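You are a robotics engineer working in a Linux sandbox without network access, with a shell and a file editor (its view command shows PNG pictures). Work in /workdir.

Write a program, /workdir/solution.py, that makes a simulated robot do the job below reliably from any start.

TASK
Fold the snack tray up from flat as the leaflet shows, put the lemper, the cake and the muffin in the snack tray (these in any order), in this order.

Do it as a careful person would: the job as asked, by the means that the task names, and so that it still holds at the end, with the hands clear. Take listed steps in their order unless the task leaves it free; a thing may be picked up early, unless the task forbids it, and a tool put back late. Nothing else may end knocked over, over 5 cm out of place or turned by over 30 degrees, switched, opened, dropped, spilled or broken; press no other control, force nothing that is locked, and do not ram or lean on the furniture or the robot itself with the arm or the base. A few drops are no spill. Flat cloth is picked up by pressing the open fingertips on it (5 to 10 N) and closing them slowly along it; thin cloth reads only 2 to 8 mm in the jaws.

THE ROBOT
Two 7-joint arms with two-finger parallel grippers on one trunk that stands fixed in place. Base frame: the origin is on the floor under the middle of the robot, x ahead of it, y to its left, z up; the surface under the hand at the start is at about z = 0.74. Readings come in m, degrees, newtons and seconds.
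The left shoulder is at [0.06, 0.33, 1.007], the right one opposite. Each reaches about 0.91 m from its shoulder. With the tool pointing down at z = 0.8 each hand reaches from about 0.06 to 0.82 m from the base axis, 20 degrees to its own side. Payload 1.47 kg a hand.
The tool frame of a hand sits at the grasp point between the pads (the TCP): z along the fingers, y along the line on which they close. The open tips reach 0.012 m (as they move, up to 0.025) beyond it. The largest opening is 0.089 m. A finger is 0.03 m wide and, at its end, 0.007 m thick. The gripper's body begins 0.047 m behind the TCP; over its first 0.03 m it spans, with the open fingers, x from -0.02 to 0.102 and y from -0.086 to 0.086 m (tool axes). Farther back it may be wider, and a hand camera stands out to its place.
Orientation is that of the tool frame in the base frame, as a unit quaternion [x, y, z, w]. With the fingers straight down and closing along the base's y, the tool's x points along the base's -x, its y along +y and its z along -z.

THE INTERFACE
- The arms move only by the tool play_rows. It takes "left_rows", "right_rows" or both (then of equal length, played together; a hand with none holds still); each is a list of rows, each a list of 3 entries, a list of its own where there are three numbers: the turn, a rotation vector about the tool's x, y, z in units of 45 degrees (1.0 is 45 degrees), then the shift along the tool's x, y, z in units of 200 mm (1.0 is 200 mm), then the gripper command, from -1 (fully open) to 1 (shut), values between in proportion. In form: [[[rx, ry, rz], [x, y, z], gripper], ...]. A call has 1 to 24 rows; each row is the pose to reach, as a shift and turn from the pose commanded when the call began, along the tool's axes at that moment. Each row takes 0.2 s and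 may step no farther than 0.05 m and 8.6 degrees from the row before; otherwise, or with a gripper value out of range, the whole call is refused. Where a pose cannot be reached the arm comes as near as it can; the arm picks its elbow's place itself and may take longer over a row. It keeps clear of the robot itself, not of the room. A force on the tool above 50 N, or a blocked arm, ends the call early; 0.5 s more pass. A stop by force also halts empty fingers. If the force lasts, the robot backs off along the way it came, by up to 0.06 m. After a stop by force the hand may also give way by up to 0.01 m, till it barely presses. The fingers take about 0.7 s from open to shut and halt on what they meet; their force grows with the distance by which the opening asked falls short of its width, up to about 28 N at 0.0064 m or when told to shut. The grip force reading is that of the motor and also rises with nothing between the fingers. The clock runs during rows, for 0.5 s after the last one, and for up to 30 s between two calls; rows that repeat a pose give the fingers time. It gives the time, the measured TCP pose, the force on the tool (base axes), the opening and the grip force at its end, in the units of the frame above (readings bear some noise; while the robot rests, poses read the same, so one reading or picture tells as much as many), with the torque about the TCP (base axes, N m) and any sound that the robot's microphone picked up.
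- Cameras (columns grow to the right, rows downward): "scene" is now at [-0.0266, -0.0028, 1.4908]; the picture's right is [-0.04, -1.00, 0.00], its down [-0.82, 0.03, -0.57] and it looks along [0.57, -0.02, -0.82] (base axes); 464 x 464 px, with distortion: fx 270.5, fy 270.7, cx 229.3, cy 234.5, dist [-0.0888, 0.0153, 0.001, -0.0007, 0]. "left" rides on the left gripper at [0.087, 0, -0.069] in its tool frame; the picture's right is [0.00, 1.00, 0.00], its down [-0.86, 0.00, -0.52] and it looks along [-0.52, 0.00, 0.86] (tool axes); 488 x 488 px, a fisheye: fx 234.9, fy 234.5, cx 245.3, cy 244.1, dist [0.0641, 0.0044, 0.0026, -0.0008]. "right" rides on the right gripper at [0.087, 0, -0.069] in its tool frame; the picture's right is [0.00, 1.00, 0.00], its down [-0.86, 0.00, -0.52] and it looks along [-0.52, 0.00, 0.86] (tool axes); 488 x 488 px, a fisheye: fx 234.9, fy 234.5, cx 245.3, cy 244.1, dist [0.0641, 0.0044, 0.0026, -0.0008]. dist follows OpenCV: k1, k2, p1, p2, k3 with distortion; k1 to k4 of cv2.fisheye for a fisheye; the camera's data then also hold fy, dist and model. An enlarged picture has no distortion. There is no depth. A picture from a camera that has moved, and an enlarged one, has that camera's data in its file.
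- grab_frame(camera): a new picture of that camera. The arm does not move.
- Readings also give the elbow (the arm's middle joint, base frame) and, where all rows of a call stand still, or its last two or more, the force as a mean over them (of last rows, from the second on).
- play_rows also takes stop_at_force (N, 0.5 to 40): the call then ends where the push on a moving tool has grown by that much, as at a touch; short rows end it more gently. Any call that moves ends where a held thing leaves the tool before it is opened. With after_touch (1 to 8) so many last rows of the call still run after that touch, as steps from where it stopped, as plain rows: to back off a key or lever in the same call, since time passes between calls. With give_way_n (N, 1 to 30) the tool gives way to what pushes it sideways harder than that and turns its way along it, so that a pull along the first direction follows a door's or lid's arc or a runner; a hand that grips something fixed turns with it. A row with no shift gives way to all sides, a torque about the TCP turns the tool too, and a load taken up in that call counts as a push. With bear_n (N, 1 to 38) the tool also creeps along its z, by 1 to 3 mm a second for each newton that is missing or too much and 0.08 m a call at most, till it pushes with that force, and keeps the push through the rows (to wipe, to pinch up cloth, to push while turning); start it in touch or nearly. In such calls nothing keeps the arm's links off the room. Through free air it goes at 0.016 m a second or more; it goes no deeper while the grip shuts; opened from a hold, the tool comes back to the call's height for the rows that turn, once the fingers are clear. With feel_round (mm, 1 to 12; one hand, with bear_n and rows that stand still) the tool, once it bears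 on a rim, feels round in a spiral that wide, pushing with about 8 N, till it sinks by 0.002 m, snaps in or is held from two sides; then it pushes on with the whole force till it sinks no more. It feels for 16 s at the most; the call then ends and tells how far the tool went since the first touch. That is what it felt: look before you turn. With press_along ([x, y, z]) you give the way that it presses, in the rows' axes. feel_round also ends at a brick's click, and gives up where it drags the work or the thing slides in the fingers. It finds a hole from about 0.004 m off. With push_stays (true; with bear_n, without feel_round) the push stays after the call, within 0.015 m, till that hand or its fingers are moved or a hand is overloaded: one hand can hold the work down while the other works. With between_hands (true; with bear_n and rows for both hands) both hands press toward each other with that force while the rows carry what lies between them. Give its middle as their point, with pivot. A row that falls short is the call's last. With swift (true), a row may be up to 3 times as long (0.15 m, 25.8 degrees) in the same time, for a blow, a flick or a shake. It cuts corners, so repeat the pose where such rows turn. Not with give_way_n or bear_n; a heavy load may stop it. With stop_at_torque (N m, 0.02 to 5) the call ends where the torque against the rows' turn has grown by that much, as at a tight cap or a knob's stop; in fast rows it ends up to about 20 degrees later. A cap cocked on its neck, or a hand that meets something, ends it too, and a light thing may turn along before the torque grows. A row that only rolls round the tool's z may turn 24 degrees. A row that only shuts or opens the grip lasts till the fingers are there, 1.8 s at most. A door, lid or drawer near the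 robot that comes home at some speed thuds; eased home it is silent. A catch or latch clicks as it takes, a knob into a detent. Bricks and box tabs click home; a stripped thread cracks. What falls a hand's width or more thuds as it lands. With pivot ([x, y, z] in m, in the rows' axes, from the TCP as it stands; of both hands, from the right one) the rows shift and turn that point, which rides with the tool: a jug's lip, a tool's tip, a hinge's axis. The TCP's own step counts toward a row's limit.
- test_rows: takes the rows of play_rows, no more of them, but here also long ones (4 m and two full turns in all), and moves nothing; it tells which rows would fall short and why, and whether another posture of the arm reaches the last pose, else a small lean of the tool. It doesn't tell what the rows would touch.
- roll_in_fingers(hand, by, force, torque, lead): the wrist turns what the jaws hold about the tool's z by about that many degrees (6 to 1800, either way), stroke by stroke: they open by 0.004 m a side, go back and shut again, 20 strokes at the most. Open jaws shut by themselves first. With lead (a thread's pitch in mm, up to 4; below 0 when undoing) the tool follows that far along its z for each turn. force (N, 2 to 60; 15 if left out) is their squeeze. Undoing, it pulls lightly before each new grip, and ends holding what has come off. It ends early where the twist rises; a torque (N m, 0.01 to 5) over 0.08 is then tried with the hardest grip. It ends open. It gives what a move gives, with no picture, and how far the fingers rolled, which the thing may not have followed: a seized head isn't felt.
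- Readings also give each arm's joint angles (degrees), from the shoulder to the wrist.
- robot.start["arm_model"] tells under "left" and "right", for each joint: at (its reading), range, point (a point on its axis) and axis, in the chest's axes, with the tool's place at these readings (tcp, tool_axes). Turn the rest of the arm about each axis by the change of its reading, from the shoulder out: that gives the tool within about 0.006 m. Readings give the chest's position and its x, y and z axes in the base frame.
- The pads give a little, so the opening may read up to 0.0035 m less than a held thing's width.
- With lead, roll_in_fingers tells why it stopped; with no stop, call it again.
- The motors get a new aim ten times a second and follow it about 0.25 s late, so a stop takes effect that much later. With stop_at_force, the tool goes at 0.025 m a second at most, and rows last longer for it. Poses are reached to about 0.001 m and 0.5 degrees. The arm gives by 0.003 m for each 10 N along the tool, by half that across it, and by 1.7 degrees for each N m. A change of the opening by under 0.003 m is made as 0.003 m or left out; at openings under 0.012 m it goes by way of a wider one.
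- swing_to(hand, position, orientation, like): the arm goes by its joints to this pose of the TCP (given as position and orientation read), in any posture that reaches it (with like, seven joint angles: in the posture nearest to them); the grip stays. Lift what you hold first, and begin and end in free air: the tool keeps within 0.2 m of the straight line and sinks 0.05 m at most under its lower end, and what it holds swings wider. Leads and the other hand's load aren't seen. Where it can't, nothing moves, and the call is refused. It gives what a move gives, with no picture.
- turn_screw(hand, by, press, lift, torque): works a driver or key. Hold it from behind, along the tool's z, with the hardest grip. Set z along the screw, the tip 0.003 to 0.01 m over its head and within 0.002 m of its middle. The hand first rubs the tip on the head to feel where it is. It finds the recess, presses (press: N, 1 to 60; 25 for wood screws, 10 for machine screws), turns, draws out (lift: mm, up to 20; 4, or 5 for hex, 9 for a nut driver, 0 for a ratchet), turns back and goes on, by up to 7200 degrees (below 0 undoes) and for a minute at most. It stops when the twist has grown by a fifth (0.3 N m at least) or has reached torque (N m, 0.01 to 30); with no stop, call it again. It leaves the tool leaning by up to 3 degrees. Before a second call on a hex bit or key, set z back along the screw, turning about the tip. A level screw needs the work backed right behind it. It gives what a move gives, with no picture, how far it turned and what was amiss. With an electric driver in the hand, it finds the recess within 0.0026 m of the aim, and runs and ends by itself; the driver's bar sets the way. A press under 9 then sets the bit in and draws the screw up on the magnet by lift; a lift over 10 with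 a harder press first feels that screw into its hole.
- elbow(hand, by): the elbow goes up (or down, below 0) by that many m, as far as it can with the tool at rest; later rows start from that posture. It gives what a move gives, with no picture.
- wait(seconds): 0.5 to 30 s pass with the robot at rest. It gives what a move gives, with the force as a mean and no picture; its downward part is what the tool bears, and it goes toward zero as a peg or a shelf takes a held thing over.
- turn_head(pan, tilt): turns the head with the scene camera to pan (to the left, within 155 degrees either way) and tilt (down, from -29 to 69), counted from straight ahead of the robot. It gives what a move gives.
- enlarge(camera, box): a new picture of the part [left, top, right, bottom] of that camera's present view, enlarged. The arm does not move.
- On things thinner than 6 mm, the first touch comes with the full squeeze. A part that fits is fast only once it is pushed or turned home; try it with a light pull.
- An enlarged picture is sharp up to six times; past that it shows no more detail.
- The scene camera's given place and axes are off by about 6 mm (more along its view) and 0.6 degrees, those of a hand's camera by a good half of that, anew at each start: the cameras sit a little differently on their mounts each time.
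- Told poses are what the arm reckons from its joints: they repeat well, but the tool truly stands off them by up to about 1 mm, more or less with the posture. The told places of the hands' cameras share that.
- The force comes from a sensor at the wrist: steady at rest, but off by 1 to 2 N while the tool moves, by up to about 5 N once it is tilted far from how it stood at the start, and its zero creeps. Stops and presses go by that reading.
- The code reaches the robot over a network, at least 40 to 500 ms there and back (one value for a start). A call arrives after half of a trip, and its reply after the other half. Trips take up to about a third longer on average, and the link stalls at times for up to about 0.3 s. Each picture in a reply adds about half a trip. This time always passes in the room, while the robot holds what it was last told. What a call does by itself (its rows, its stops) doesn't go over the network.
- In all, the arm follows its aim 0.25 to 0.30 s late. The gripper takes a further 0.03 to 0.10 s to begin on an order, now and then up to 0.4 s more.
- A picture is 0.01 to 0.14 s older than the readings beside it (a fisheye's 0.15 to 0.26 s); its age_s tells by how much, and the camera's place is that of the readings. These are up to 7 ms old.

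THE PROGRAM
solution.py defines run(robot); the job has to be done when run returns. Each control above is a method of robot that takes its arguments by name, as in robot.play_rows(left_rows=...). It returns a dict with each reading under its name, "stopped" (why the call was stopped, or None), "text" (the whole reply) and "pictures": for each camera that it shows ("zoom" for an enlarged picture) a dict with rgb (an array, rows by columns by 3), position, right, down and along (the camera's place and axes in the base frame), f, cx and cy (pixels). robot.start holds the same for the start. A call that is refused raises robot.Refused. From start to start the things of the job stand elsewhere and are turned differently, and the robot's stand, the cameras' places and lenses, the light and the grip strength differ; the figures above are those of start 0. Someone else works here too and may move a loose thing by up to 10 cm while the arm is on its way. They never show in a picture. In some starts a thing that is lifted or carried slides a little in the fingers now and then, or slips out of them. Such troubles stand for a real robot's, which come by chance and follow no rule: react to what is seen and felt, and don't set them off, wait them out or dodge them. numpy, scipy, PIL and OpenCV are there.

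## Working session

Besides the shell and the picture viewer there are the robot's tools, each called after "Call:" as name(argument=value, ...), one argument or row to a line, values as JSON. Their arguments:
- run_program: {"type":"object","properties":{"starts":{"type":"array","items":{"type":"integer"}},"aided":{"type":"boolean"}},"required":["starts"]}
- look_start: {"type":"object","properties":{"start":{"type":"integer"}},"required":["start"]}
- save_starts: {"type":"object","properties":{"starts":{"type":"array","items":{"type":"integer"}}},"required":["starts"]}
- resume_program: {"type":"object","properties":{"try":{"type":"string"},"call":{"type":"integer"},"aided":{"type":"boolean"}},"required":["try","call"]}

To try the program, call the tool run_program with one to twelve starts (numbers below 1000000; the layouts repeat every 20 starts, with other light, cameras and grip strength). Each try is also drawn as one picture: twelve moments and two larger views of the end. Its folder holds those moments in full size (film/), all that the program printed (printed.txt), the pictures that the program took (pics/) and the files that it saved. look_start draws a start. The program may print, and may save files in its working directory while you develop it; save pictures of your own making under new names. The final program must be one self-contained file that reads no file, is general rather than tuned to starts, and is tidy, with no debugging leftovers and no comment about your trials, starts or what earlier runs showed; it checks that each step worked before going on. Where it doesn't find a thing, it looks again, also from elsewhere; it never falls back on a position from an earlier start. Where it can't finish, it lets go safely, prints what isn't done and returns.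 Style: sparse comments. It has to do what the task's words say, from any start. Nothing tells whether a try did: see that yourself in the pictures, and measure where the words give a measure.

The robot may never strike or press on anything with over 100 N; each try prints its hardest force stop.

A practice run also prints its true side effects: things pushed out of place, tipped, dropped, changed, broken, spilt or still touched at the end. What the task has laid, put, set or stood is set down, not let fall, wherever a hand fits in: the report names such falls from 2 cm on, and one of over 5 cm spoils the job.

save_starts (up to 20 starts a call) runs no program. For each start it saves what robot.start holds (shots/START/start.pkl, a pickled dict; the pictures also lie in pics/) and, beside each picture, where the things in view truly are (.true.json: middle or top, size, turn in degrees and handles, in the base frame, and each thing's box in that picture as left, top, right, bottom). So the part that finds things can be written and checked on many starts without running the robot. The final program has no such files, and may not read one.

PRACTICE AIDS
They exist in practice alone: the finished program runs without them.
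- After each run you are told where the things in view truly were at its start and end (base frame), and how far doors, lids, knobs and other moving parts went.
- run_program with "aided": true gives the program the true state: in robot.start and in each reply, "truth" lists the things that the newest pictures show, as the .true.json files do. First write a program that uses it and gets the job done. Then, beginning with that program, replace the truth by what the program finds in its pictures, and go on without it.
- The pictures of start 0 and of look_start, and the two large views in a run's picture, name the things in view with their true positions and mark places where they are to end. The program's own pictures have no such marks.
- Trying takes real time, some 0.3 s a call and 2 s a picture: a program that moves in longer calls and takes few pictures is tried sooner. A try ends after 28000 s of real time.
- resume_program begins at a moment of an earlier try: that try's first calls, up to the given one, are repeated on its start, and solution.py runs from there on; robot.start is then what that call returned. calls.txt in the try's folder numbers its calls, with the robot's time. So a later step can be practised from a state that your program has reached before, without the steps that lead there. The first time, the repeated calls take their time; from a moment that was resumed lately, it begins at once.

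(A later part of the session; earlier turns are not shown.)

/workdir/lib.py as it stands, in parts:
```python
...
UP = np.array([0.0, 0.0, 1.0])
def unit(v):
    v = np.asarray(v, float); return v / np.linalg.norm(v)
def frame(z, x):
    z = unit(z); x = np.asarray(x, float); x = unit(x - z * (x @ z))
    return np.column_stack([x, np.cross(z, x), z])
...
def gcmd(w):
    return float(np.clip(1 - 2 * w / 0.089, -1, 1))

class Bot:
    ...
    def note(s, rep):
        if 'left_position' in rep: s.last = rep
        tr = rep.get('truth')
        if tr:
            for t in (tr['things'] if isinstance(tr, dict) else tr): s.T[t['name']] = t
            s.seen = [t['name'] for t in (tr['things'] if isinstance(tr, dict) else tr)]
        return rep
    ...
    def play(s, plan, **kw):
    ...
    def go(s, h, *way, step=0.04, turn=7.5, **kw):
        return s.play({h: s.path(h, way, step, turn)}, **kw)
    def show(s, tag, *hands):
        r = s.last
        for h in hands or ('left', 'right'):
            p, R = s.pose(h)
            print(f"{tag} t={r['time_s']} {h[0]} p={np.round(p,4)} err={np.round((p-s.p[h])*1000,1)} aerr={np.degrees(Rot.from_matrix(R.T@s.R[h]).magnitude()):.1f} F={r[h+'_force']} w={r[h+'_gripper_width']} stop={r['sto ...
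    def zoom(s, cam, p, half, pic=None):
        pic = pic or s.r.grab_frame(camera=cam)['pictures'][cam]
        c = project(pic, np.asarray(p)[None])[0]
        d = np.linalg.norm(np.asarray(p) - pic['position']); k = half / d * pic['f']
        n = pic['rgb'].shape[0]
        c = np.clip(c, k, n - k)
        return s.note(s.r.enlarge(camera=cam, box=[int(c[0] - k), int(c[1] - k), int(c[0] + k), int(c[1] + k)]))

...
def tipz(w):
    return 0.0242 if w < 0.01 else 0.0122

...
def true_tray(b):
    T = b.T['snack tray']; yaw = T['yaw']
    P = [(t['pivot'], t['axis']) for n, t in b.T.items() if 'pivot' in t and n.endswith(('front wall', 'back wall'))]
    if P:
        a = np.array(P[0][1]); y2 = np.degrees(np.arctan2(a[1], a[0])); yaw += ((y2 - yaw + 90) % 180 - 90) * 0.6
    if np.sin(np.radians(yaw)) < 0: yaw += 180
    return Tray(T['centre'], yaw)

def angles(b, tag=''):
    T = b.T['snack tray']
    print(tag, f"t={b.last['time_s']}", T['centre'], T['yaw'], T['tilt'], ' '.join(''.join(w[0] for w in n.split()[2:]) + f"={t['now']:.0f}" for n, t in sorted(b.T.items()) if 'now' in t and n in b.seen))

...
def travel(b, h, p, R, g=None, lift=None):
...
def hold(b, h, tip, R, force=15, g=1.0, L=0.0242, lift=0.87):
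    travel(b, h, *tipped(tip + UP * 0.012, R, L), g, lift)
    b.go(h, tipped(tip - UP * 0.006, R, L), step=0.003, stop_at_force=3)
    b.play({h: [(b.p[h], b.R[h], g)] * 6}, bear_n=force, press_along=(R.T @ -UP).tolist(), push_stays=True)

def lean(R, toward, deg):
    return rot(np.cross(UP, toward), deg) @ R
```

Call:
run_program(
  starts=[18],
  aided=true,
)

```text
start 18: the program ran to its end; ended at 65 s after 22 calls; force stops 0; side effects: st box is still touched; picture: runs/007_start18/film.png
truly, at the start (base frame, m): snack tray middle [0.427, 0.116, 0.741], turned 94.0 degrees; lemper middle [0.517, -0.145, 0.766], turned -60.0 degrees; snack tray inside top [0.423, 0.115, 0.743], turned 94.0 degrees; cake middle [0.558, -0.211, 0.765], turned -145.0 degrees; muffin middle [0.599, -0.276, 0.767], turned -148.0 degrees; snack tray front wall middle [0.507, 0.121, 0.741], turned to -0.0 degrees (shut 90.0, open 0.0); snack tray back wall middle [0.347, 0.11, 0.741], turned to -0.0 degrees (shut 90.0, open 0.0); snack tray right outer wall middle [0.418, 0.238, 0.741], turned to 0.0 degrees (shut 90.0, open 0.0); snack tray right front ear middle [0.498, 0.24, 0.741], turned to 0.0 degrees (shut 90.0, open 0.0); snack tray right wall top middle [0.416, 0.265, 0.741], turned to -0.0 degrees (shut 90.0, open 0.0); snack tray right back ear middle [0.339, 0.229, 0.741], turned to -0.0 degrees (shut 90.0, open 0.0); snack tray left outer wall middle [0.436, -0.007, 0.741], turned to 0.0 degrees (shut 90.0, open 0.0); snack tray left front ear middle [0.514, 0.002, 0.741], turned to -0.0 degrees (shut 90.0, open 0.0); snack tray right inner wall middle [0.414, 0.292, 0.741], turned to -0.0 degrees (shut 90.0, open 0.0); snack tray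 left back ear middle [0.356, -0.009, 0.741], turned to 0.0 degrees (shut 90.0, open 0.0); snack tray left wall top middle [0.438, -0.034, 0.741], turned to -0.0 degrees (shut 90.0, open 0.0)
truly, at the end (base frame, m): snack tray middle [0.433, 0.115, 0.741], turned 96.0 degrees; lemper middle [0.517, -0.145, 0.766], turned -60.0 degrees; snack tray inside top [0.429, 0.115, 0.743], turned 96.0 degrees; cake middle [0.558, -0.211, 0.765], turned -145.0 degrees; muffin middle [0.599, -0.276, 0.767], turned -148.0 degrees; snack tray right outer wall middle [0.42, 0.237, 0.742], turned to 0.0 degrees (shut 90.0, open 0.0); snack tray right front ear middle [0.499, 0.243, 0.742], turned to 0.0 degrees (shut 90.0, open 0.0); snack tray back wall middle [0.353, 0.106, 0.742], turned to 0.9 degrees (shut 90.0, open 0.0); snack tray front wall middle [0.514, 0.124, 0.742], turned to 0.0 degrees (shut 90.0, open 0.0); snack tray right wall top middle [0.417, 0.264, 0.742], turned to -0.0 degrees (shut 90.0, open 0.0); snack tray left back ear middle [0.368, -0.012, 0.742], turned to 0.0 degrees (shut 90.0, open 0.0); snack tray right back ear middle [0.342, 0.225, 0.742], turned to 0.0 degrees (shut 90.0, open 0.0); snack tray right inner wall middle [0.414, 0.291, 0.742], turned to -0.0 degrees (shut 90.0, open 0.0); snack tray left outer wall middle [0.447, -0.007, 0.742], turned to 0.0 degrees (shut 90.0, open 0.0); snack tray left wall top middle [0.45, -0.034, 0.742], turned to -0.0 degrees (shut 90.0, open 0.0); snack tray left inner wall middle [0.453, -0.061, 0.742], turned to -0.0 degrees (shut 90.0, open 0.0)
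truly, parts that move: snack tray front wall turns from 90 (shut) to 0 (open) degrees: -0 at the start, -0 to -0 on the way, 0 at the end; snack tray back wall turns from 90 (shut) to 0 (open) degrees: -0 at the start, -0 to 1.2 on the way, 0.9 at the end; snack tray right outer wall turns from 90 (shut) to 0 (open) degrees: 0 at the start, 0 to 0 on the way, 0 at the end; snack tray right front ear turns from 90 (shut) to 0 (open) degrees: 0 at the start, 0 to 0 on the way, 0 at the end; snack tray right wall top turns from 90 (shut) to 0 (open) degrees: -0 at the start, -0 to -0 on the way, -0 at the end; snack tray right back ear turns from 90 (shut) to 0 (open) degrees: -0 at the start, -0 to -0 on the way, 0 at the end; snack tray left outer wall turns from 90 (shut) to 0 (open) degrees: 0 at the start, 0 to 0 on the way, 0 at the end; snack tray left front ear turns from 90 (shut) to 0 (open) degrees: -0 at the start, -0 to -0 on the way, 0 at the end
start t=0.0 [0.427, 0.116, 0.741] 94.0 0 bw=-0 fw=-0 lbe=0 lfe=-0 low=0 lwt=-0 rbe=-0 rfe=0 riw=-0 row=0 rwt=-0
hold t=15.4 l p=[0.4433 0.1795 0.765 ] err=[0. 0. 0.] aerr=0.0 F=[-5.8, 2.0, 19.8] w=0.0 stop=None
 t=15.4 [0.427, 0.116, 0.741] 94.0 0 bw=0 fw=0 lbe=0 lfe=0 low=0 lwt=-0 rbe=0 rfe=0 riw=-0 row=0 rwt=-0
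outer0 z0 0.0001 [0.1019 0.0001] [-4.1, -1.9, 1.8] [-4.7, 2.1, 19.2] None
    [0.0849 0.0102] [-0.1, 0.2, -0.3] [-4.4, 3.3, 20.7] None
   t=33.5 [0.43, 0.116, 0.741] 95.0 0 bw=-0 fw=0 lbe=0 liw=-0 low=0 lwt=-0 rbe=0 rfe=0 riw=-0 row=0 rwt=-0
  off t=35.1 [0.43, 0.116, 0.741] 95.0 0 bw=-0 fw=0 lbe=0 liw=-0 low=0 lwt=-0 rbe=0 rfe=0 riw=-0 row=0 rwt=-0
pad z0 0.0007 [0.0987 0.0009] [-4.1, -1.8, 2.2] [-3.2, 2.8, 20.2] None
    [0.0848 0.0109] [0.1, 0.2, 0.0] [-2.6, 2.7, 19.7] None
   t=44.1 [0.432, 0.115, 0.741] 96.0 0 bw=1 fw=0 lbe=0 liw=-0 low=0 lwt=-0 rbe=0 rfe=0 riw=-0 row=0 rwt=-0
  off t=45.5 [0.432, 0.115, 0.741] 96.0 0 bw=1 fw=0 lbe=0 liw=-0 low=0 lwt=-0 rbe=0 rfe=0 riw=-0 row=0 rwt=-0
posture right [24.0, 19.4, 32.1, 132.0, -19.4, 33.0, -112.8] [  57.   16.    0.  133.   -0.   31. -127.]
side z0 0.0003 [0.0974 0.0003] [-6.2, -2.5, 2.8] [-1.5, 2.6, 19.2] None
    [0.0913 0.0103] [0.1, -0.3, -0.5] [-0.5, 2.1, 18.6] None
   t=63.6 [0.433, 0.115, 0.741] 96.0 0 bw=1 fw=0 lbe=0 liw=-0 low=0 lwt=-0 rbe=0 rfe=0 riw=-0 row=0 rwt=-0
  off t=64.8 [0.433, 0.115, 0.741] 96.0 0 bw=1 fw=0 lbe=0 liw=-0 low=0 lwt=-0 rbe=0 rfe=0 riw=-0 row=0 rwt=-0
```

```bash
cd /workdir; sed -i 's/=\{t\[.now.\]:.0f\}/={t["now"]:.0f}/' lib.py; cat > e.py <<'EOF'
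np.set_printoptions(suppress=True, precision=4, linewidth=200)
def run(robot):
    b = Bot(robot); T0 = true_tray(b)
    RH = lean(frame(-UP, T0.v), T0.u, 30)
    hold(b,'left',T0(0.05,-0.02,0.003),RH,30); b.show('hold','left')
    def attempt(tag, RW, off, g=1.0, N=5, step=0.0005, n=3, dz=0.0, down=0.0):
        T=true_tray(b); off=np.array(off)
        at = lambda v,z: (T(-0.05,v,z) - RW@off, RW, g)
        cur = lambda: np.array([(b.p['right']+RW@off-T.c)@T.v, (b.p['right']+RW@off-T.c)[2]])
        st = lambda: f"{np.round(cur()*1000,1)} F={np.round([b.last['right_force']@T.v,b.last['right_force'][2]],1)} bw={b.T['snack tray back wall']['now']}"
        travel(b,'right',*at(0.109,0.01), lift=0.80)
        b.go('right', at(0.109,-0.005), step=0.003, stop_at_force=2)
        z0=cur()[1]; pa=(RW.T@-T.v).tolist(); out=[f'{tag} z0={z0*1000:.1f}']
        b.play({'right':[at(0.109,z0+dz)]*8}, bear_n=N, press_along=pa, push_stays=True); out.append(st())
        for k in range(n):
            v0,z0=cur()
            b.play({'right':[at(v0,z0+step*j) for j in (1,2,3,4)]}, bear_n=N, press_along=pa, push_stays=True); out.append(st())
        print('\n    '.join(out))
        b.go('right', at(0.125,cur()[1]), at(0.125,0.06), step=0.01); angles(b,'  off')
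        if b.T['snack tray back wall']['now']>0.4:
            travel(b,'right',*at(0.100,0.05)); b.go('right', at(0.1,0.003), at(0.1,0.05), step=0.01)
    F=frame(-UP,-T0.u)
    s=np.sign(F[:,1]@T0.v)
    attempt('pad3', lean(F,T0.v,3), [0,s*0.0445,0.0122], g=-1.0)
    attempt('pad3 N10', lean(F,T0.v,3), [0,s*0.0445,0.0122], g=-1.0, N=10)
    attempt('pad3 N2', lean(F,T0.v,3), [0,s*0.0445,0.0122], g=-1.0, N=2.5)
    attempt('outer open 20', lean(F,T0.v,-0), [0,-s*0.007,0.0242], N=10)
EOF
cat lib.py e.py > solution.py
```

```text
sed: -e expression #1, char 38: Invalid content of \{\}
```

Call:
run_program(
  starts=[18],
  aided=true,
)

```text
start 18: the program ran to its end; ended at 82 s after 38 calls; force stops 0; side effects: st box is still touched; picture: runs/008_start18/film.png
truly, at the start (base frame, m): snack tray middle [0.427, 0.116, 0.741], turned 94.0 degrees; lemper middle [0.517, -0.145, 0.766], turned -60.0 degrees; snack tray inside top [0.423, 0.115, 0.743], turned 94.0 degrees; cake middle [0.558, -0.211, 0.765], turned -145.0 degrees; muffin middle [0.599, -0.276, 0.767], turned -148.0 degrees; snack tray front wall middle [0.507, 0.121, 0.741], turned to -0.0 degrees (shut 90.0, open 0.0); snack tray back wall middle [0.347, 0.11, 0.741], turned to -0.0 degrees (shut 90.0, open 0.0); snack tray right outer wall middle [0.418, 0.238, 0.741], turned to 0.0 degrees (shut 90.0, open 0.0); snack tray right front ear middle [0.498, 0.24, 0.741], turned to 0.0 degrees (shut 90.0, open 0.0); snack tray right wall top middle [0.416, 0.265, 0.741], turned to -0.0 degrees (shut 90.0, open 0.0); snack tray right back ear middle [0.339, 0.229, 0.741], turned to -0.0 degrees (shut 90.0, open 0.0); snack tray left outer wall middle [0.436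, -0.007, 0.741], turned to 0.0 degrees (shut 90.0, open 0.0); snack tray left front ear middle [0.514, 0.002, 0.741], turned to -0.0 degrees (shut 90.0, open 0.0); snack tray right inner wall middle [0.414, 0.292, 0.741], turned to -0.0 degrees (shut 90.0, open 0.0); snack tray left back ear middle [0.356, -0.009, 0.741], turned to 0.0 degrees (shut 90.0, open 0.0); snack tray left wall top middle [0.438, -0.034, 0.741], turned to -0.0 degrees (shut 90.0, open 0.0)
truly, at the end (base frame, m): snack tray middle [0.436, 0.117, 0.741], turned 96.0 degrees; lemper middle [0.517, -0.145, 0.766], turned -60.0 degrees; snack tray inside top [0.432, 0.116, 0.743], turned 96.0 degrees; cake middle [0.558, -0.211, 0.765], turned -145.0 degrees; muffin middle [0.599, -0.276, 0.767], turned -148.0 degrees; snack tray right outer wall middle [0.423, 0.238, 0.742], turned to 0.0 degrees (shut 90.0, open 0.0); snack tray right front ear middle [0.502, 0.244, 0.742], turned to 0.0 degrees (shut 90.0, open 0.0); snack tray front wall middle [0.517, 0.125, 0.742], turned to 0.0 degrees (shut 90.0, open 0.0); snack tray right wall top middle [0.42, 0.265, 0.742], turned to -0.0 degrees (shut 90.0, open 0.0); snack tray back wall middle [0.356, 0.108, 0.741], turned to -0.0 degrees (shut 90.0, open 0.0); snack tray right back ear middle [0.345, 0.227, 0.742], turned to 0.0 degrees (shut 90.0, open 0.0); snack tray right inner wall middle [0.417, 0.292, 0.742], turned to -0.0 degrees (shut 90.0, open 0.0); snack tray left back ear middle [0.37, -0.011, 0.742], turned to 0.0 degrees (shut 90.0, open 0.0); snack tray left outer wall middle [0.449, -0.005, 0.742], turned to 0.0 degrees (shut 90.0, open 0.0); snack tray left wall top middle [0.452, -0.032, 0.742], turned to -0.0 degrees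 (shut 90.0, open 0.0); snack tray left front ear middle [0.528, 0.006, 0.742], turned to 0.0 degrees (shut 90.0, open 0.0)
truly, parts that move: snack tray front wall turns from 90 (shut) to 0 (open) degrees: -0 at the start, -0 to -0 on the way, 0 at the end; snack tray back wall turns from 90 (shut) to 0 (open) degrees: -0 at the start, -0 to 3.6 on the way, -0 at the end; snack tray right outer wall turns from 90 (shut) to 0 (open) degrees: 0 at the start, 0 to 0.1 on the way, 0 at the end; snack tray right front ear turns from 90 (shut) to 0 (open) degrees: 0 at the start, 0 to 0 on the way, 0 at the end; snack tray right wall top turns from 90 (shut) to 0 (open) degrees: -0 at the start, -0 to -0 on the way, -0 at the end; snack tray right back ear turns from 90 (shut) to 0 (open) degrees: -0 at the start, -0 to -0 on the way, 0 at the end; snack tray left outer wall turns from 90 (shut) to 0 (open) degrees: 0 at the start, 0 to 0 on the way, 0 at the end; snack tray left front ear turns from 90 (shut) to 0 (open) degrees: -0 at the start, -0 to -0 on the way, 0 at the end
hold t=15.4 l p=[0.4431 0.1792 0.7647] err=[0. 0. 0.] aerr=0.0 F=[-11.4, 3.3, 30.9] w=0.0 stop=None
pad3 z0=0.7
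    [102.    0.1] F=[4.9 1.4] bw=-0.0
    [101.   1.] F=[ 4.2 -0.6] bw=0.5
    [100.6   3.1] F=[ 3.7 -1.1] bw=2.6
    [100.2   4. ] F=[ 4.  -1.4] bw=3.6
  off t=37.3 [0.431, 0.115, 0.741] 95.0 0 bw=1 fw=0 lbe=0 liw=-0 low=0 lwt=-0 rbe=0 rfe=0 riw=-0 row=0 rwt=-0
pad3 N10 z0=0.5
    [99.6 -0.4] F=[7.9 1.5] bw=-0.0
    [98.5  0.3] F=[7.9 0.8] bw=0.1
    [97.6  0.8] F=[ 9.8 -0.5] bw=0.6
    [97.6  1.7] F=[10.3 -0.9] bw=1.6
  off t=53.6 [0.436, 0.117, 0.741] 96.0 0 bw=1 fw=0 lbe=0 liw=-0 low=0 lwt=-0 rbe=0 rfe=0 riw=-0 row=0 rwt=-0
pad3 N2 z0=3.9
    [100.3   4.1] F=[ 0.  -0.3] bw=-0.0
    [95.5  6. ] F=[ 0.  -0.3] bw=-0.0
    [91.2  8.1] F=[-0.2 -0.3] bw=-0.0
    [86.5  9.8] F=[ 0.1 -0.3] bw=-0.0
  off t=69.4 [0.436, 0.117, 0.741] 96.0 0 bw=-0 fw=0 lbe=0 liw=-0 low=0 lwt=-0 rbe=0 rfe=0 riw=-0 row=0 rwt=-0
outer open 20 z0=0.4
    [89.9  2.9] F=[3.1 5.5] bw=-0.0
    [80.4  3.1] F=[0.3 1.5] bw=-0.0
    [68.1  3.4] F=[ 0.1 -0.3] bw=-0.0
    [50.8  5.9] F=[ 0.1 -0.4] bw=-0.0
  off t=82.3 [0.436, 0.117, 0.741] 96.0 0 bw=-0 fw=0 lbe=0 lfe=0 low=0 lwt=-0 rbe=0 rfe=0 riw=-0 row=0 rwt=-0
```

```bash
cd /workdir; cat > e.py <<'EOF'
np.set_printoptions(suppress=True, precision=4, linewidth=200)
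def run(robot):
    b = Bot(robot); T0 = true_tray(b)
    RH = lean(frame(-UP, T0.v), T0.u, 30)
    hold(b,'left',T0(0.06,-0.02,0.003),RH,18); b.show('hold','left')
    F=frame(-UP,-T0.u); s=np.sign(F[:,1]@T0.v)
    RW=lean(F,T0.v,3); off=np.array([0,s*0.0445,0.0122]); g=-1.0; N=6
    T=true_tray(b)
    at = lambda v,z: (T(-0.05,v,z) - RW@off, RW, g)
    cur = lambda: np.array([(b.p['right']+RW@off-T.c)@T.v, (b.p['right']+RW@off-T.c)[2]])
    bw=lambda: b.T['snack tray back wall']['now']
    st = lambda: f"{np.round(cur()*1000,1)} F={np.round([b.last['right_force']@T.v,b.last['right_force'][2]],1)} bw={bw()} tilt={b.T['snack tray']['tilt']}"
    travel(b,'right',*at(0.109,0.006), lift=0.80)
    b.go('right', at(0.109,-0.005), step=0.002, stop_at_force=3)
    z0=cur()[1]; pa=(RW.T@-T.v).tolist()
    b.play({'right':[at(0.109,z0)]*8}, bear_n=N, press_along=pa, push_stays=True); print(st())
    for k in range(6):
        v0,z0=cur()
        b.play({'right':[at(v0,z0+0.0007*j) for j in (1,2,3,4,5,6)]}, bear_n=N, press_along=pa, push_stays=True); print(st())
        if bw()>25: break
    for v,z in ((0.085,0.015),(0.072,0.02),(0.06,0.025),(0.05,0.025),(0.04,0.025),(0.03,0.018)):
        b.go('right', at(v,z), step=0.003); a=st()
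        b.go('right', at(0.1,min(z,0.015)), step=0.01); r0=bw()
        b.note(robot.wait(seconds=5)); print(a,'released',r0,bw())
    for k in range(3):
        b.note(robot.wait(seconds=30)); print(bw())
    b.zoom('scene', T(0,0,0), 0.2); angles(b,'pic')
EOF
cat lib.py e.py > solution.py
```

```text
(no output)
```

Call:
run_program(
  starts=[18],
  aided=true,
)

```text
start 18: the program ran to its end; ended at 200 s after 38 calls; force stops 0; side effects: st box is still touched; picture: runs/009_start18/film.png
truly, at the start (base frame, m): snack tray middle [0.427, 0.116, 0.741], turned 94.0 degrees; lemper middle [0.517, -0.145, 0.766], turned -60.0 degrees; snack tray inside top [0.423, 0.115, 0.743], turned 94.0 degrees; cake middle [0.558, -0.211, 0.765], turned -145.0 degrees; muffin middle [0.599, -0.276, 0.767], turned -148.0 degrees; snack tray front wall middle [0.507, 0.121, 0.741], turned to -0.0 degrees (shut 90.0, open 0.0); snack tray back wall middle [0.347, 0.11, 0.741], turned to -0.0 degrees (shut 90.0, open 0.0); snack tray right outer wall middle [0.418, 0.238, 0.741], turned to 0.0 degrees (shut 90.0, open 0.0); snack tray right front ear middle [0.498, 0.24, 0.741], turned to 0.0 degrees (shut 90.0, open 0.0); snack tray right wall top middle [0.416, 0.265, 0.741], turned to -0.0 degrees (shut 90.0, open 0.0); snack tray right back ear middle [0.339, 0.229, 0.741], turned to -0.0 degrees (shut 90.0, open 0.0); snack tray left outer wall middle [0.436, -0.007, 0.741], turned to 0.0 degrees (shut 90.0, open 0.0); snack tray left front ear middle [0.514, 0.002, 0.741], turned to -0.0 degrees (shut 90.0, open 0.0); snack tray right inner wall middle [0.414, 0.292, 0.741], turned to -0.0 degrees (shut 90.0, open 0.0); snack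 tray left back ear middle [0.356, -0.009, 0.741], turned to 0.0 degrees (shut 90.0, open 0.0); snack tray left wall top middle [0.438, -0.034, 0.741], turned to -0.0 degrees (shut 90.0, open 0.0)
truly, at the end (base frame, m): snack tray middle [0.434, 0.115, 0.741], turned 96.0 degrees; lemper middle [0.517, -0.145, 0.766], turned -60.0 degrees; snack tray inside top [0.43, 0.115, 0.743], turned 96.0 degrees; cake middle [0.558, -0.211, 0.765], turned -145.0 degrees; muffin middle [0.599, -0.276, 0.767], turned -148.0 degrees; snack tray back wall middle [0.353, 0.107, 0.742], turned to 0.6 degrees (shut 90.0, open 0.0); snack tray right outer wall middle [0.422, 0.237, 0.742], turned to 0.0 degrees (shut 90.0, open 0.0); snack tray left back ear middle [0.367, -0.012, 0.742], turned to 0.0 degrees (shut 90.0, open 0.0); snack tray right front ear middle [0.501, 0.242, 0.742], turned to 0.0 degrees (shut 90.0, open 0.0); snack tray right wall top middle [0.419, 0.264, 0.742], turned to -0.0 degrees (shut 90.0, open 0.0); snack tray front wall middle [0.514, 0.123, 0.742], turned to 0.0 degrees (shut 90.0, open 0.0); snack tray left outer wall middle [0.446, -0.007, 0.741], turned to -0.0 degrees (shut 90.0, open 0.0); snack tray right inner wall middle [0.416, 0.291, 0.742], turned to -0.0 degrees (shut 90.0, open 0.0); snack tray right back ear middle [0.343, 0.226, 0.742], turned to 0.0 degrees (shut 90.0, open 0.0); snack tray left wall top middle [0.448, -0.034, 0.741], turned to -0.0 degrees (shut 90.0, open 0.0); snack tray left inner wall middle [0.451, -0.061, 0.741], turned to 0.0 degrees (shut 90.0, open 0.0)
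truly, parts that move: snack tray front wall turns from 90 (shut) to 0 (open) degrees: -0 at the start, -0 to -0 on the way, 0 at the end; snack tray back wall turns from 90 (shut) to 0 (open) degrees: -0 at the start, -0 to 5 on the way, 0.6 at the end; snack tray right outer wall turns from 90 (shut) to 0 (open) degrees: 0 at the start, 0 to 0 on the way, 0 at the end; snack tray right front ear turns from 90 (shut) to 0 (open) degrees: 0 at the start, 0 to 0 on the way, 0 at the end; snack tray right wall top turns from 90 (shut) to 0 (open) degrees: -0 at the start, -0 to -0 on the way, -0 at the end; snack tray right back ear turns from 90 (shut) to 0 (open) degrees: -0 at the start, -0 to -0 on the way, 0 at the end; snack tray left outer wall turns from 90 (shut) to 0 (open) degrees: 0 at the start, 0 to 0 on the way, -0 at the end; snack tray left front ear turns from 90 (shut) to 0 (open) degrees: -0 at the start, -0 to -0 on the way, 0 at the end
hold t=15.3 l p=[0.4425 0.1895 0.7651] err=[0. 0. 0.] aerr=0.0 F=[-7.1, 1.7, 18.2] w=0.0 stop=None
[100.7   0.4] F=[5.2 2. ] bw=-0.0 tilt=0
[97.7  1.8] F=[ 5.5 -0.8] bw=1.8 tilt=0
[97.2  4.8] F=[ 5.5 -1.9] bw=5.0 tilt=0
[83.7 12.7] F=[-0.2 -0.2] bw=0.6 tilt=0
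[67.3 16.9] F=[-0.1 -0.4] bw=0.6 tilt=0
[51.5 21.4] F=[ 0.2 -0.3] bw=0.6 tilt=0
[36.1 25.8] F=[-0.3 -0.4] bw=0.6 tilt=0
[85. 15.] F=[-0.5 -0.4] bw=0.6 tilt=0 released 0.6 0.6
[72. 20.] F=[-0.1 -0.1] bw=0.6 tilt=0 released 0.6 0.6
[60. 25.] F=[ 0.  -0.4] bw=0.6 tilt=0 released 0.6 0.6
[50. 25.] F=[-0.2 -0.3] bw=0.6 tilt=0 released 0.6 0.6
[40. 25.] F=[ 0.  -0.3] bw=0.6 tilt=0 released 0.6 0.6
[30. 18.] F=[ 0.1 -0.3] bw=0.6 tilt=0 released 0.6 0.6
0.6
0.6
0.6
pic t=199.7 [0.434, 0.115, 0.741] 96.0 0 bw=1 fw=0 lbe=0 liw=0 low=-0 lwt=-0 rbe=0 rfe=0 riw=-0 row=0 rwt=-0
```

```bash
cd /workdir; python3 - <<'EOF'
s=open('lib.py').read()
s=s.replace("    return 0.0242 if w < 0.01 else 0.0122","    return -0.0301 + np.sqrt(0.055**2 - (0.491 * w - 0.0083)**2)")
open('lib.py','w').write(s)
EOF
cat > e.py <<'EOF'
np.set_printoptions(suppress=True, precision=4, linewidth=200)
def run(robot):
    b = Bot(robot); T0 = true_tray(b)
    RH = lean(frame(-UP, -T0.v), unit(T0.u-0.6*T0.v), 25)
    hold(b,'left',T0(0.01,-0.03,0.003),RH,20); b.show('hold','left')
    F=frame(-UP,-T0.u); s=np.sign(F[:,1]@T0.v)
    w=0.05
    RW=lean(F,T0.v,5); off=np.array([0,s*w/2,tipz(w)]); g=gcmd(w); N=11
    T=true_tray(b)
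    def at(v,z,ln=5):
        R=lean(F,T0.v,ln); return (T(-0.005,v,z) - R@off, R, g)
    cur = lambda: np.array([(b.p['right']+b.R['right']@off-T.c)@T.v, (b.p['right']+b.R['right']@off-T.c)[2]])
    bw=lambda: b.T['snack tray back wall']['now']
    st = lambda: f"{np.round(cur()*1000,1)} F={np.round([b.last['right_force']@T.v,b.last['right_force'][2]],1)} bw={bw()} {b.T['snack tray']['centre']} {b.T['snack tray']['yaw']} tilt={b.T['snack tray']['tilt']}"
    travel(b,'right',*at(0.109,0.006), lift=0.80); b.show('w','right')
    b.go('right', at(0.109,-0.005), step=0.002, stop_at_force=3)
    z0=cur()[1]; pa=(RW.T@-T.v).tolist()
    b.play({'right':[at(0.109,z0)]*8}, bear_n=N, press_along=pa, push_stays=True); print(st())
    for k in range(6):
        v0,z0=cur()
        b.play({'right':[at(v0,z0+0.0007*j) for j in (1,2,3,4,5,6)]}, bear_n=N, press_along=pa, push_stays=True); print(st())
        if bw()>25 or (k>1 and bw()<2): break
    if bw()<10: return
    for v,z,ln in ((0.085,0.015,10),(0.072,0.02,20),(0.06,0.025,30),(0.05,0.025,35),(0.04,0.025,35),(0.03,0.018,35)):
        b.go('right', at(v,z,ln), step=0.003); a=st()
        b.go('right', at(min(v+0.035,0.1),min(z,0.015),ln), step=0.01); r0=bw()
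        b.note(robot.wait(seconds=5)); print(a,'released',r0,bw())
    for k in range(3):
        b.note(robot.wait(seconds=30)); print(bw())
    b.zoom('scene', T(0,0,0), 0.2); angles(b,'pic')
EOF
cat lib.py e.py > solution.py
```

```text
(no output)
```

Call:
run_program(
  starts=[18],
  aided=true,
)

```text
start 18: the program ran to its end; ended at 186 s after 38 calls; force stops 0; side effects: st box is still touched; picture: runs/010_start18/film.png
truly, at the start (base frame, m): snack tray middle [0.427, 0.116, 0.741], turned 94.0 degrees; lemper middle [0.517, -0.145, 0.766], turned -60.0 degrees; snack tray inside top [0.423, 0.115, 0.743], turned 94.0 degrees; cake middle [0.558, -0.211, 0.765], turned -145.0 degrees; muffin middle [0.599, -0.276, 0.767], turned -148.0 degrees; snack tray front wall middle [0.507, 0.121, 0.741], turned to -0.0 degrees (shut 90.0, open 0.0); snack tray back wall middle [0.347, 0.11, 0.741], turned to -0.0 degrees (shut 90.0, open 0.0); snack tray right outer wall middle [0.418, 0.238, 0.741], turned to 0.0 degrees (shut 90.0, open 0.0); snack tray right front ear middle [0.498, 0.24, 0.741], turned to 0.0 degrees (shut 90.0, open 0.0); snack tray right wall top middle [0.416, 0.265, 0.741], turned to -0.0 degrees (shut 90.0, open 0.0); snack tray right back ear middle [0.339, 0.229, 0.741], turned to -0.0 degrees (shut 90.0, open 0.0); snack tray left outer wall middle [0.436, -0.007, 0.741], turned to 0.0 degrees (shut 90.0, open 0.0); snack tray left front ear middle [0.514, 0.002, 0.741], turned to -0.0 degrees (shut 90.0, open 0.0); snack tray right inner wall middle [0.414, 0.292, 0.741], turned to -0.0 degrees (shut 90.0, open 0.0); snack tray left back ear middle [0.356, -0.009, 0.741], turned to 0.0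 degrees (shut 90.0, open 0.0); snack tray left wall top middle [0.438, -0.034, 0.741], turned to -0.0 degrees (shut 90.0, open 0.0)
truly, at the end (base frame, m): snack tray middle [0.441, 0.116, 0.741], turned 94.0 degrees; lemper middle [0.517, -0.145, 0.766], turned -60.0 degrees; snack tray inside top [0.437, 0.116, 0.743], turned 94.0 degrees; cake middle [0.558, -0.211, 0.765], turned -145.0 degrees; muffin middle [0.599, -0.276, 0.767], turned -148.0 degrees; snack tray back wall middle [0.36, 0.11, 0.742], turned to 0.1 degrees (shut 90.0, open 0.0); snack tray front wall middle [0.521, 0.122, 0.742], turned to 1.3 degrees (shut 90.0, open 0.0); snack tray right outer wall middle [0.431, 0.238, 0.742], turned to 0.5 degrees (shut 90.0, open 0.0); snack tray right front ear middle [0.51, 0.241, 0.742], turned to 0.1 degrees (shut 90.0, open 0.0); snack tray left back ear middle [0.371, -0.009, 0.742], turned to 0.3 degrees (shut 90.0, open 0.0); snack tray right back ear middle [0.352, 0.229, 0.742], turned to 0.3 degrees (shut 90.0, open 0.0); snack tray right wall top middle [0.429, 0.265, 0.742], turned to -0.0 degrees (shut 90.0, open 0.0); snack tray left outer wall middle [0.45, -0.006, 0.742], turned to 0.7 degrees (shut 90.0, open 0.0); snack tray left front ear middle [0.529, 0.003, 0.742], turned to 0.0 degrees (shut 90.0, open 0.0); snack tray right inner wall middle [0.427, 0.292, 0.742], turned to -0.0 degrees (shut 90.0, open 0.0); snack tray left wall top middle [0.452, -0.033, 0.742], turned to -0.0 degrees (shut 90.0, open 0.0)
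truly, parts that move: snack tray front wall turns from 90 (shut) to 0 (open) degrees: -0 at the start, -0 to 4.3 on the way, 1.3 at the end; snack tray back wall turns from 90 (shut) to 0 (open) degrees: -0 at the start, -0 to 11.6 on the way, 0.1 at the end; snack tray right outer wall turns from 90 (shut) to 0 (open) degrees: 0 at the start, 0 to 0.7 on the way, 0.5 at the end; snack tray right front ear turns from 90 (shut) to 0 (open) degrees: 0 at the start, 0 to 0.1 on the way, 0.1 at the end; snack tray right wall top turns from 90 (shut) to 0 (open) degrees: -0 at the start, -0 to -0 on the way, -0 at the end; snack tray right back ear turns from 90 (shut) to 0 (open) degrees: -0 at the start, -0 to 0.3 on the way, 0.3 at the end; snack tray left outer wall turns from 90 (shut) to 0 (open) degrees: 0 at the start, 0 to 0.7 on the way, 0.7 at the end; snack tray left front ear turns from 90 (shut) to 0 (open) degrees: -0 at the start, -0 to -0 on the way, 0 at the end
hold t=9.6 l p=[0.4623 0.1371 0.7686] err=[0. 0. 0.] aerr=0.0 F=[-6.2, 2.5, 18.6] w=0.0 stop=None
w t=21.2 r p=[0.3426 0.1043 0.771 ] err=[0.1 0.3 0.5] aerr=0.2 F=[0.3, 0.1, -0.3] w=0.05 stop=None
[96.3  0.6] F=[8.4 3. ] bw=-0.0 [0.435, 0.116, 0.741] 94.0 tilt=0
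[92.4  3. ] F=[ 8.5 -0.4] bw=2.8 [0.438, 0.116, 0.741] 95.0 tilt=0
[90.3  5.3] F=[ 9.9 -1.6] bw=5.5 [0.44, 0.116, 0.742] 95.0 tilt=0
[89.   9.5] F=[10.1 -2.1] bw=9.2 [0.441, 0.116, 0.742] 95.0 tilt=0
[88.  13.8] F=[11.  -1.9] bw=10.4 [0.441, 0.117, 0.743] 95.0 tilt=2
[87.1 18.2] F=[10. -2.] bw=10.9 [0.442, 0.116, 0.744] 95.0 tilt=3
[86.  22.7] F=[10.1 -1.7] bw=11.6 [0.442, 0.116, 0.746] 95.0 tilt=4
[85. 15.] F=[12.2 -1.1] bw=11.6 [0.442, 0.117, 0.743] 94.0 tilt=1 released 0.1 0.1
[72. 20.] F=[-0.3  0. ] bw=0.1 [0.442, 0.117, 0.741] 95.0 tilt=0 released 0.1 0.1
[60. 25.] F=[-0.4  0.4] bw=0.1 [0.442, 0.117, 0.741] 95.0 tilt=0 released 0.1 0.1
[50. 25.] F=[-0.7  0.3] bw=0.1 [0.441, 0.116, 0.741] 94.0 tilt=0 released 0.1 0.1
[40. 25.] F=[-0.7  0.6] bw=0.1 [0.441, 0.116, 0.741] 94.0 tilt=0 released 0.1 0.1
[30. 18.] F=[-0.7  0.4] bw=0.1 [0.441, 0.116, 0.741] 94.0 tilt=0 released 0.1 0.1
0.1
0.1
0.1
pic t=186.0 [0.441, 0.116, 0.741] 94.0 0 bw=0 fw=1 lbe=0 lfe=0 low=1 lwt=-0 rbe=0 rfe=0 riw=-0 row=0 rwt=-0
```

```bash
cd /workdir; cat > e.py <<'EOF'
np.set_printoptions(suppress=True, precision=4, linewidth=200)
def run(robot):
    b = Bot(robot); T = true_tray(b); h='left'
    F=frame(-UP,-T.u); s=np.sign(F[:,1]@T.v)
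    def at(v,z,ln,w):   # inner pad's tip edge at (v,z)
        R=lean(F,T.v,ln); return (T(0,v,z) - R@np.array([0,-s*w/2,tipz(w)]), R, gcmd(w))
    def cur(w):
        d=b.p[h]+b.R[h]@np.array([0,-s*w/2,tipz(w)])-T.c; return np.array([d@T.v,d[2]])
    bw=lambda: b.T['snack tray back wall']['now']
    st = lambda w: f"{np.round(cur(w)*1000,1)} F={np.round([b.last[h+'_force']@T.v,b.last[h+'_force'][2]],1)} M={np.round(b.last[h+'_moment']@T.u,2)} w={b.last[h+'_gripper_width']} gf={b.last[h+'_grip_force']} bw={bw()} {b.T['snack tray']['centre']} {b.T['snack tray']['yaw']} tilt={b.T['snack tray']['tilt']} {b.last['stopped']}"
    N=25
    def bear(rows): return b.play({h:rows}, bear_n=N, press_along=(b.R[h].T@-UP).tolist(), push_stays=True)
    w=0.064; v=0.044
    travel(b,h,*at(v,0.012,3,w), lift=0.85)
    b.go(h, at(v,-0.004,3,w), step=0.002, stop_at_force=3); print(st(w))
    bear([at(v,cur(w)[1],3,w)]*8); print(st(w))
    for w2 in (0.0605,0.057):
        z=cur(w)[1]; v+= 0.0005 if w2>0.06 else 0.003; w=w2
        bear([at(v,z,3,w)]*4); print('close',st(w))
    ln=3
    for k in range(8):
        z=cur(w)[1]
        bear([at(v,z+0.0046*(np.sin(np.radians(max(0,-(ln-j))))-np.sin(np.radians(max(0,-ln)))),ln-j,w) for j in (1.5,3,4.5,6)]); ln-=6; print(ln,st(w))
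        if k==4:
            z=cur(w)[1]; w-=0.003; v+=0.003; bear([at(v,z,ln,w)]*3); print('close',st(w))
    b.zoom('scene', T(0,0,0.03), 0.15)
    b.go(h,(b.p[h]+UP*0.002,None,gcmd(w+0.012)),(b.p[h]+UP*0.05,)); print(st(w))
    b.note(robot.wait(seconds=10)); print(st(w))
EOF
cat lib.py e.py > solution.py
```

```text
(no output)
```

Call:
run_program(
  starts=[18],
  aided=true,
)

```text
start 18: the program ran to its end; ended at 37 s after 18 calls; force stops 0; side effects: none; picture: runs/011_start18/film.png
truly, at the start (base frame, m): snack tray middle [0.427, 0.116, 0.741], turned 94.0 degrees; lemper middle [0.517, -0.145, 0.766], turned -60.0 degrees; snack tray inside top [0.423, 0.115, 0.743], turned 94.0 degrees; cake middle [0.558, -0.211, 0.765], turned -145.0 degrees; muffin middle [0.599, -0.276, 0.767], turned -148.0 degrees; snack tray front wall middle [0.507, 0.121, 0.741], turned to -0.0 degrees (shut 90.0, open 0.0); snack tray back wall middle [0.347, 0.11, 0.741], turned to -0.0 degrees (shut 90.0, open 0.0); snack tray right outer wall middle [0.418, 0.238, 0.741], turned to 0.0 degrees (shut 90.0, open 0.0); snack tray right front ear middle [0.498, 0.24, 0.741], turned to 0.0 degrees (shut 90.0, open 0.0); snack tray right wall top middle [0.416, 0.265, 0.741], turned to -0.0 degrees (shut 90.0, open 0.0); snack tray right back ear middle [0.339, 0.229, 0.741], turned to -0.0 degrees (shut 90.0, open 0.0); snack tray left outer wall middle [0.436, -0.007, 0.741], turned to 0.0 degrees (shut 90.0, open 0.0); snack tray left front ear middle [0.514, 0.002, 0.741], turned to -0.0 degrees (shut 90.0, open 0.0); snack tray right inner wall middle [0.414, 0.292, 0.741], turned to -0.0 degrees (shut 90.0, open 0.0); snack tray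 left back ear middle [0.356, -0.009, 0.741], turned to 0.0 degrees (shut 90.0, open 0.0); snack tray left wall top middle [0.438, -0.034, 0.741], turned to -0.0 degrees (shut 90.0, open 0.0)
truly, at the end (base frame, m): snack tray middle [0.445, 0.116, 0.741], turned 94.0 degrees; lemper middle [0.517, -0.145, 0.766], turned -60.0 degrees; snack tray inside top [0.441, 0.116, 0.743], turned 94.0 degrees; cake middle [0.558, -0.211, 0.765], turned -145.0 degrees; muffin middle [0.599, -0.276, 0.767], turned -148.0 degrees; snack tray back wall middle [0.365, 0.111, 0.742], turned to 0.1 degrees (shut 90.0, open 0.0); snack tray right back ear middle [0.358, 0.23, 0.742], turned to 0.1 degrees (shut 90.0, open 0.0); snack tray left back ear middle [0.375, -0.008, 0.742], turned to 0.1 degrees (shut 90.0, open 0.0); snack tray right outer wall middle [0.437, 0.238, 0.742], turned to 0.1 degrees (shut 90.0, open 0.0); snack tray left outer wall middle [0.454, -0.006, 0.742], turned to 0.1 degrees (shut 90.0, open 0.0); snack tray front wall middle [0.526, 0.122, 0.742], turned to 0.0 degrees (shut 90.0, open 0.0); snack tray right wall top middle [0.435, 0.266, 0.742], turned to -0.0 degrees (shut 90.0, open 0.0); snack tray left wall top middle [0.456, -0.033, 0.742], turned to -0.0 degrees (shut 90.0, open 0.0); snack tray right inner wall middle [0.433, 0.292, 0.742], turned to -0.0 degrees (shut 90.0, open 0.0); snack tray right front ear middle [0.516, 0.241, 0.742], turned to 0.0 degrees (shut 90.0, open 0.0); snack tray left inner wall middle [0.458, -0.06, 0.742], turned to -0.0 degrees (shut 90.0, open 0.0)
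truly, parts that move: snack tray front wall turns from 90 (shut) to 0 (open) degrees: -0 at the start, -0 to -0 on the way, 0 at the end; snack tray back wall turns from 90 (shut) to 0 (open) degrees: -0 at the start, -0 to 6.9 on the way, 0.1 at the end; snack tray right outer wall turns from 90 (shut) to 0 (open) degrees: 0 at the start, 0 to 0.1 on the way, 0.1 at the end; snack tray right front ear turns from 90 (shut) to 0 (open) degrees: 0 at the start, 0 to 0 on the way, 0 at the end; snack tray right wall top turns from 90 (shut) to 0 (open) degrees: -0 at the start, -0 to -0 on the way, -0 at the end; snack tray right back ear turns from 90 (shut) to 0 (open) degrees: -0 at the start, -0 to 0.1 on the way, 0.1 at the end; snack tray left outer wall turns from 90 (shut) to 0 (open) degrees: 0 at the start, 0 to 0.1 on the way, 0.1 at the end; snack tray left front ear turns from 90 (shut) to 0 (open) degrees: -0 at the start, -0 to -0 on the way, 0 at the end
[44.   4.2] F=[0.1 0.6] M=0.0 w=0.064 gf=0.0 bw=-0.0 [0.427, 0.116, 0.741] 94.0 tilt=0 stopped in row 6 (left hand): the force on the tool changed by as much as was asked; the commanded pose now lies on the row's line, as far along as the tool got
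[43.7  2.3] F=[ 5.2 24.6] M=0.53 w=0.0679 gf=9.6 bw=0.0 [0.427, 0.116, 0.741] 94.0 tilt=0 None
close [46.3  2.7] F=[ 7.6 24.1] M=0.75 w=0.0637 gf=8.3 bw=0.0 [0.425, 0.115, 0.741] 94.0 tilt=0 None
close [47.5  3.9] F=[0.4 0.9] M=-0.02 w=0.0567 gf=0.6 bw=0.2 [0.426, 0.114, 0.741] 94.0 tilt=0 stopped in row 4 (left hand): the held thing left the tool; the commanded pose is now the measured one
-3 [44.7 -0.8] F=[ 4.5 23.5] M=-0.65 w=0.0637 gf=20.1 bw=1.3 [0.427, 0.114, 0.741] 94.0 tilt=0 None
-9 [47.3 -9.1] F=[-1.4 11.1] M=-0.03 w=0.0609 gf=8.7 bw=0.0 [0.429, 0.114, 0.742] 94.0 tilt=0 None
-15 [ 49.  -14.6] F=[ 1.8 20.4] M=0.43 w=0.0616 gf=8.7 bw=-0.0 [0.429, 0.114, 0.741] 94.0 tilt=0 None
-21 [ 51.2 -19.3] F=[ 6.7 20.4] M=0.51 w=0.0623 gf=9.9 bw=-0.0 [0.429, 0.114, 0.742] 94.0 tilt=0 None
-27 [ 45.7 -18.8] F=[11.9 28.6] M=-1.42 w=0.0592 gf=2.3 bw=1.8 [0.436, 0.116, 0.741] 94.0 tilt=0 None
close [ 47.6 -16.3] F=[ 7.9 28.1] M=-1.41 w=0.0577 gf=4.2 bw=6.9 [0.437, 0.116, 0.741] 94.0 tilt=0 None
-33 [ 47.6 -14.2] F=[1.2 3.7] M=-0.02 w=0.0553 gf=0.0 bw=0.0 [0.438, 0.116, 0.741] 94.0 tilt=0 stopped in row 4 (left hand): the held thing left the tool; the commanded pose is now the measured one
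-39 [ 47.8 -11. ] F=[ 9.8 32. ] M=-1.14 w=0.0514 gf=0.0 bw=0.0 [0.439, 0.116, 0.741] 94.0 tilt=0 None
-45 [50.2 -5.3] F=[ 7.9 32. ] M=-0.95 w=0.0508 gf=0.0 bw=0.0 [0.439, 0.116, 0.741] 94.0 tilt=0 None
[50.2 44.7] F=[ 0.3 -0.3] M=0.03 w=0.0655 gf=0.1 bw=0.1 [0.445, 0.116, 0.741] 94.0 tilt=0 None
[50.2 44.7] F=[-0.   0.2] M=-0.0 w=0.0655 gf=0.0 bw=0.1 [0.445, 0.116, 0.741] 94.0 tilt=0 None
```

```bash
cd /workdir; R=runs/011_start18; ls $R/film; python3 - <<'EOF'
from PIL import Image
import glob
R='runs/011_start18'
fs=sorted(glob.glob(R+'/film/*.png'))
W=Image.new('RGB',(1400,460))
W.paste(Image.open(glob.glob(R+'/pics/*zoom.png')[0]),(0,0))
for k,f in enumerate(fs[6:10:2]):
    im=Image.open(f); print(im.size); W.paste(im.resize((460,460)),(470+465*k,0))
W.save('v/a.png')
EOF
```

```text
00_0s.png
01_6s.png
02_6s.png
03_12s.png
04_17s.png
05_17s.png
06_22s.png
07_22s.png
08_25s.png
09_37s.png
10_37s.png
11_37s.png
(640, 400)
(640, 400)
```

View /workdir/v/a.png

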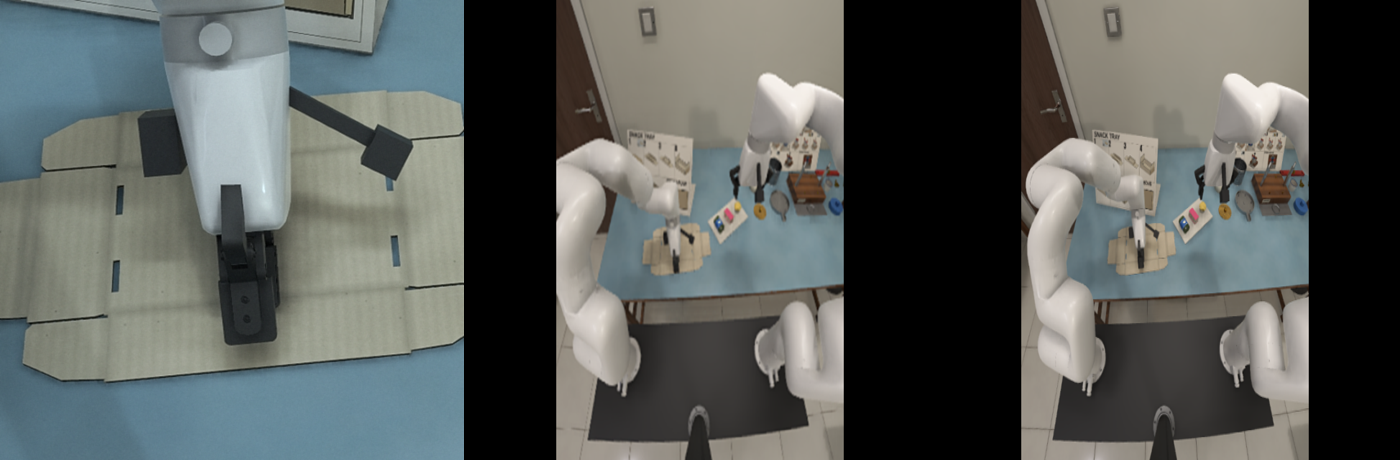

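```bash
cd /workdir; cat > e.py <<'EOF'
np.set_printoptions(suppress=True, precision=4, linewidth=200)
def run(robot):
    b = Bot(robot); T0 = true_tray(b)
    RH = lean(frame(-UP, T0.u), T0.u, 15)
    hold(b,'left',T0(0.02,0.072,0.003),RH,20); b.show('hold','left')
    T=true_tray(b); o=-T.u; h='right'
    F=frame(-UP,-T0.v); s=np.sign(F[:,1]@o)
    w=0.04; off=np.array([0,s*w/2,tipz(w)]); g=gcmd(w); N=5
    def at(a,z,ln=6):
        R=lean(F,o,ln); return (T(-a,0.078,z) - R@off, R, g)
    cur = lambda: np.array([(b.p[h]+b.R[h]@off-T.c)@o, (b.p[h]+b.R[h]@off-T.c)[2]])
    bw=lambda: b.T['snack tray left back ear']['now']
    def st():
        f=np.array([b.last[h+'_force']@o,b.last[h+'_force'][2]]); r=cur()-[0.0945,0.0015]
        return f"{np.round(cur()*1000,1)} F={np.round(f,1)} M={-(r[0]*f[1]-r[1]*f[0]):.3f} ear={bw()} w={b.last[h+'_gripper_width']} {b.T['snack tray']['centre']} H={b.last['left_force']} {b.last['left_position']}"
    travel(b,h,*at(0.15,0.006), lift=0.80)
    b.go(h, at(0.15,-0.005), step=0.002, stop_at_force=3)
    z0=cur()[1]
    b.play({h:[at(0.15,z0)]*8}, bear_n=N, press_along=(b.R[h].T@-o).tolist(), push_stays=True); print(st())
    for k,d in enumerate((4,4,6,8,10,10,12,12)):
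        r=cur()-[0.0945,0.0015]; L=np.hypot(*r); a0=np.arctan2(r[1],r[0]); aa=a0+np.radians(d)*np.arange(1,7)/6; am=aa[2]
        b.play({h:[at(0.0945+L*np.cos(a),0.0015+L*np.sin(a)) for a in aa]}, bear_n=N, press_along=(b.R[h].T@-(o*np.cos(am)+UP*np.sin(am))).tolist(), push_stays=True); print(st())
        if k>1 and bw()<2: return
    c=cur(); b.go(h, at(c[0]+0.03,c[1]+0.01), at(0.17,c[1]+0.01), at(0.17,0.012),step=0.01); print('released',st())
    b.note(robot.wait(seconds=10)); print(st())
    for a,z in ((0.0945,0.025),(0.08,0.025),(0.065,0.02)):
        b.go(h, at(0.13,0.015,35), at(a,z,35), step=0.005); A=st()
        b.go(h, at(0.14,0.015,35), step=0.01); r0=bw()
        b.note(robot.wait(seconds=5)); print(A,'released',r0,bw())
    for k in range(2):
        b.note(robot.wait(seconds=30)); print(bw())
EOF
cat lib.py e.py > solution.py
```

```text
(no output)
```

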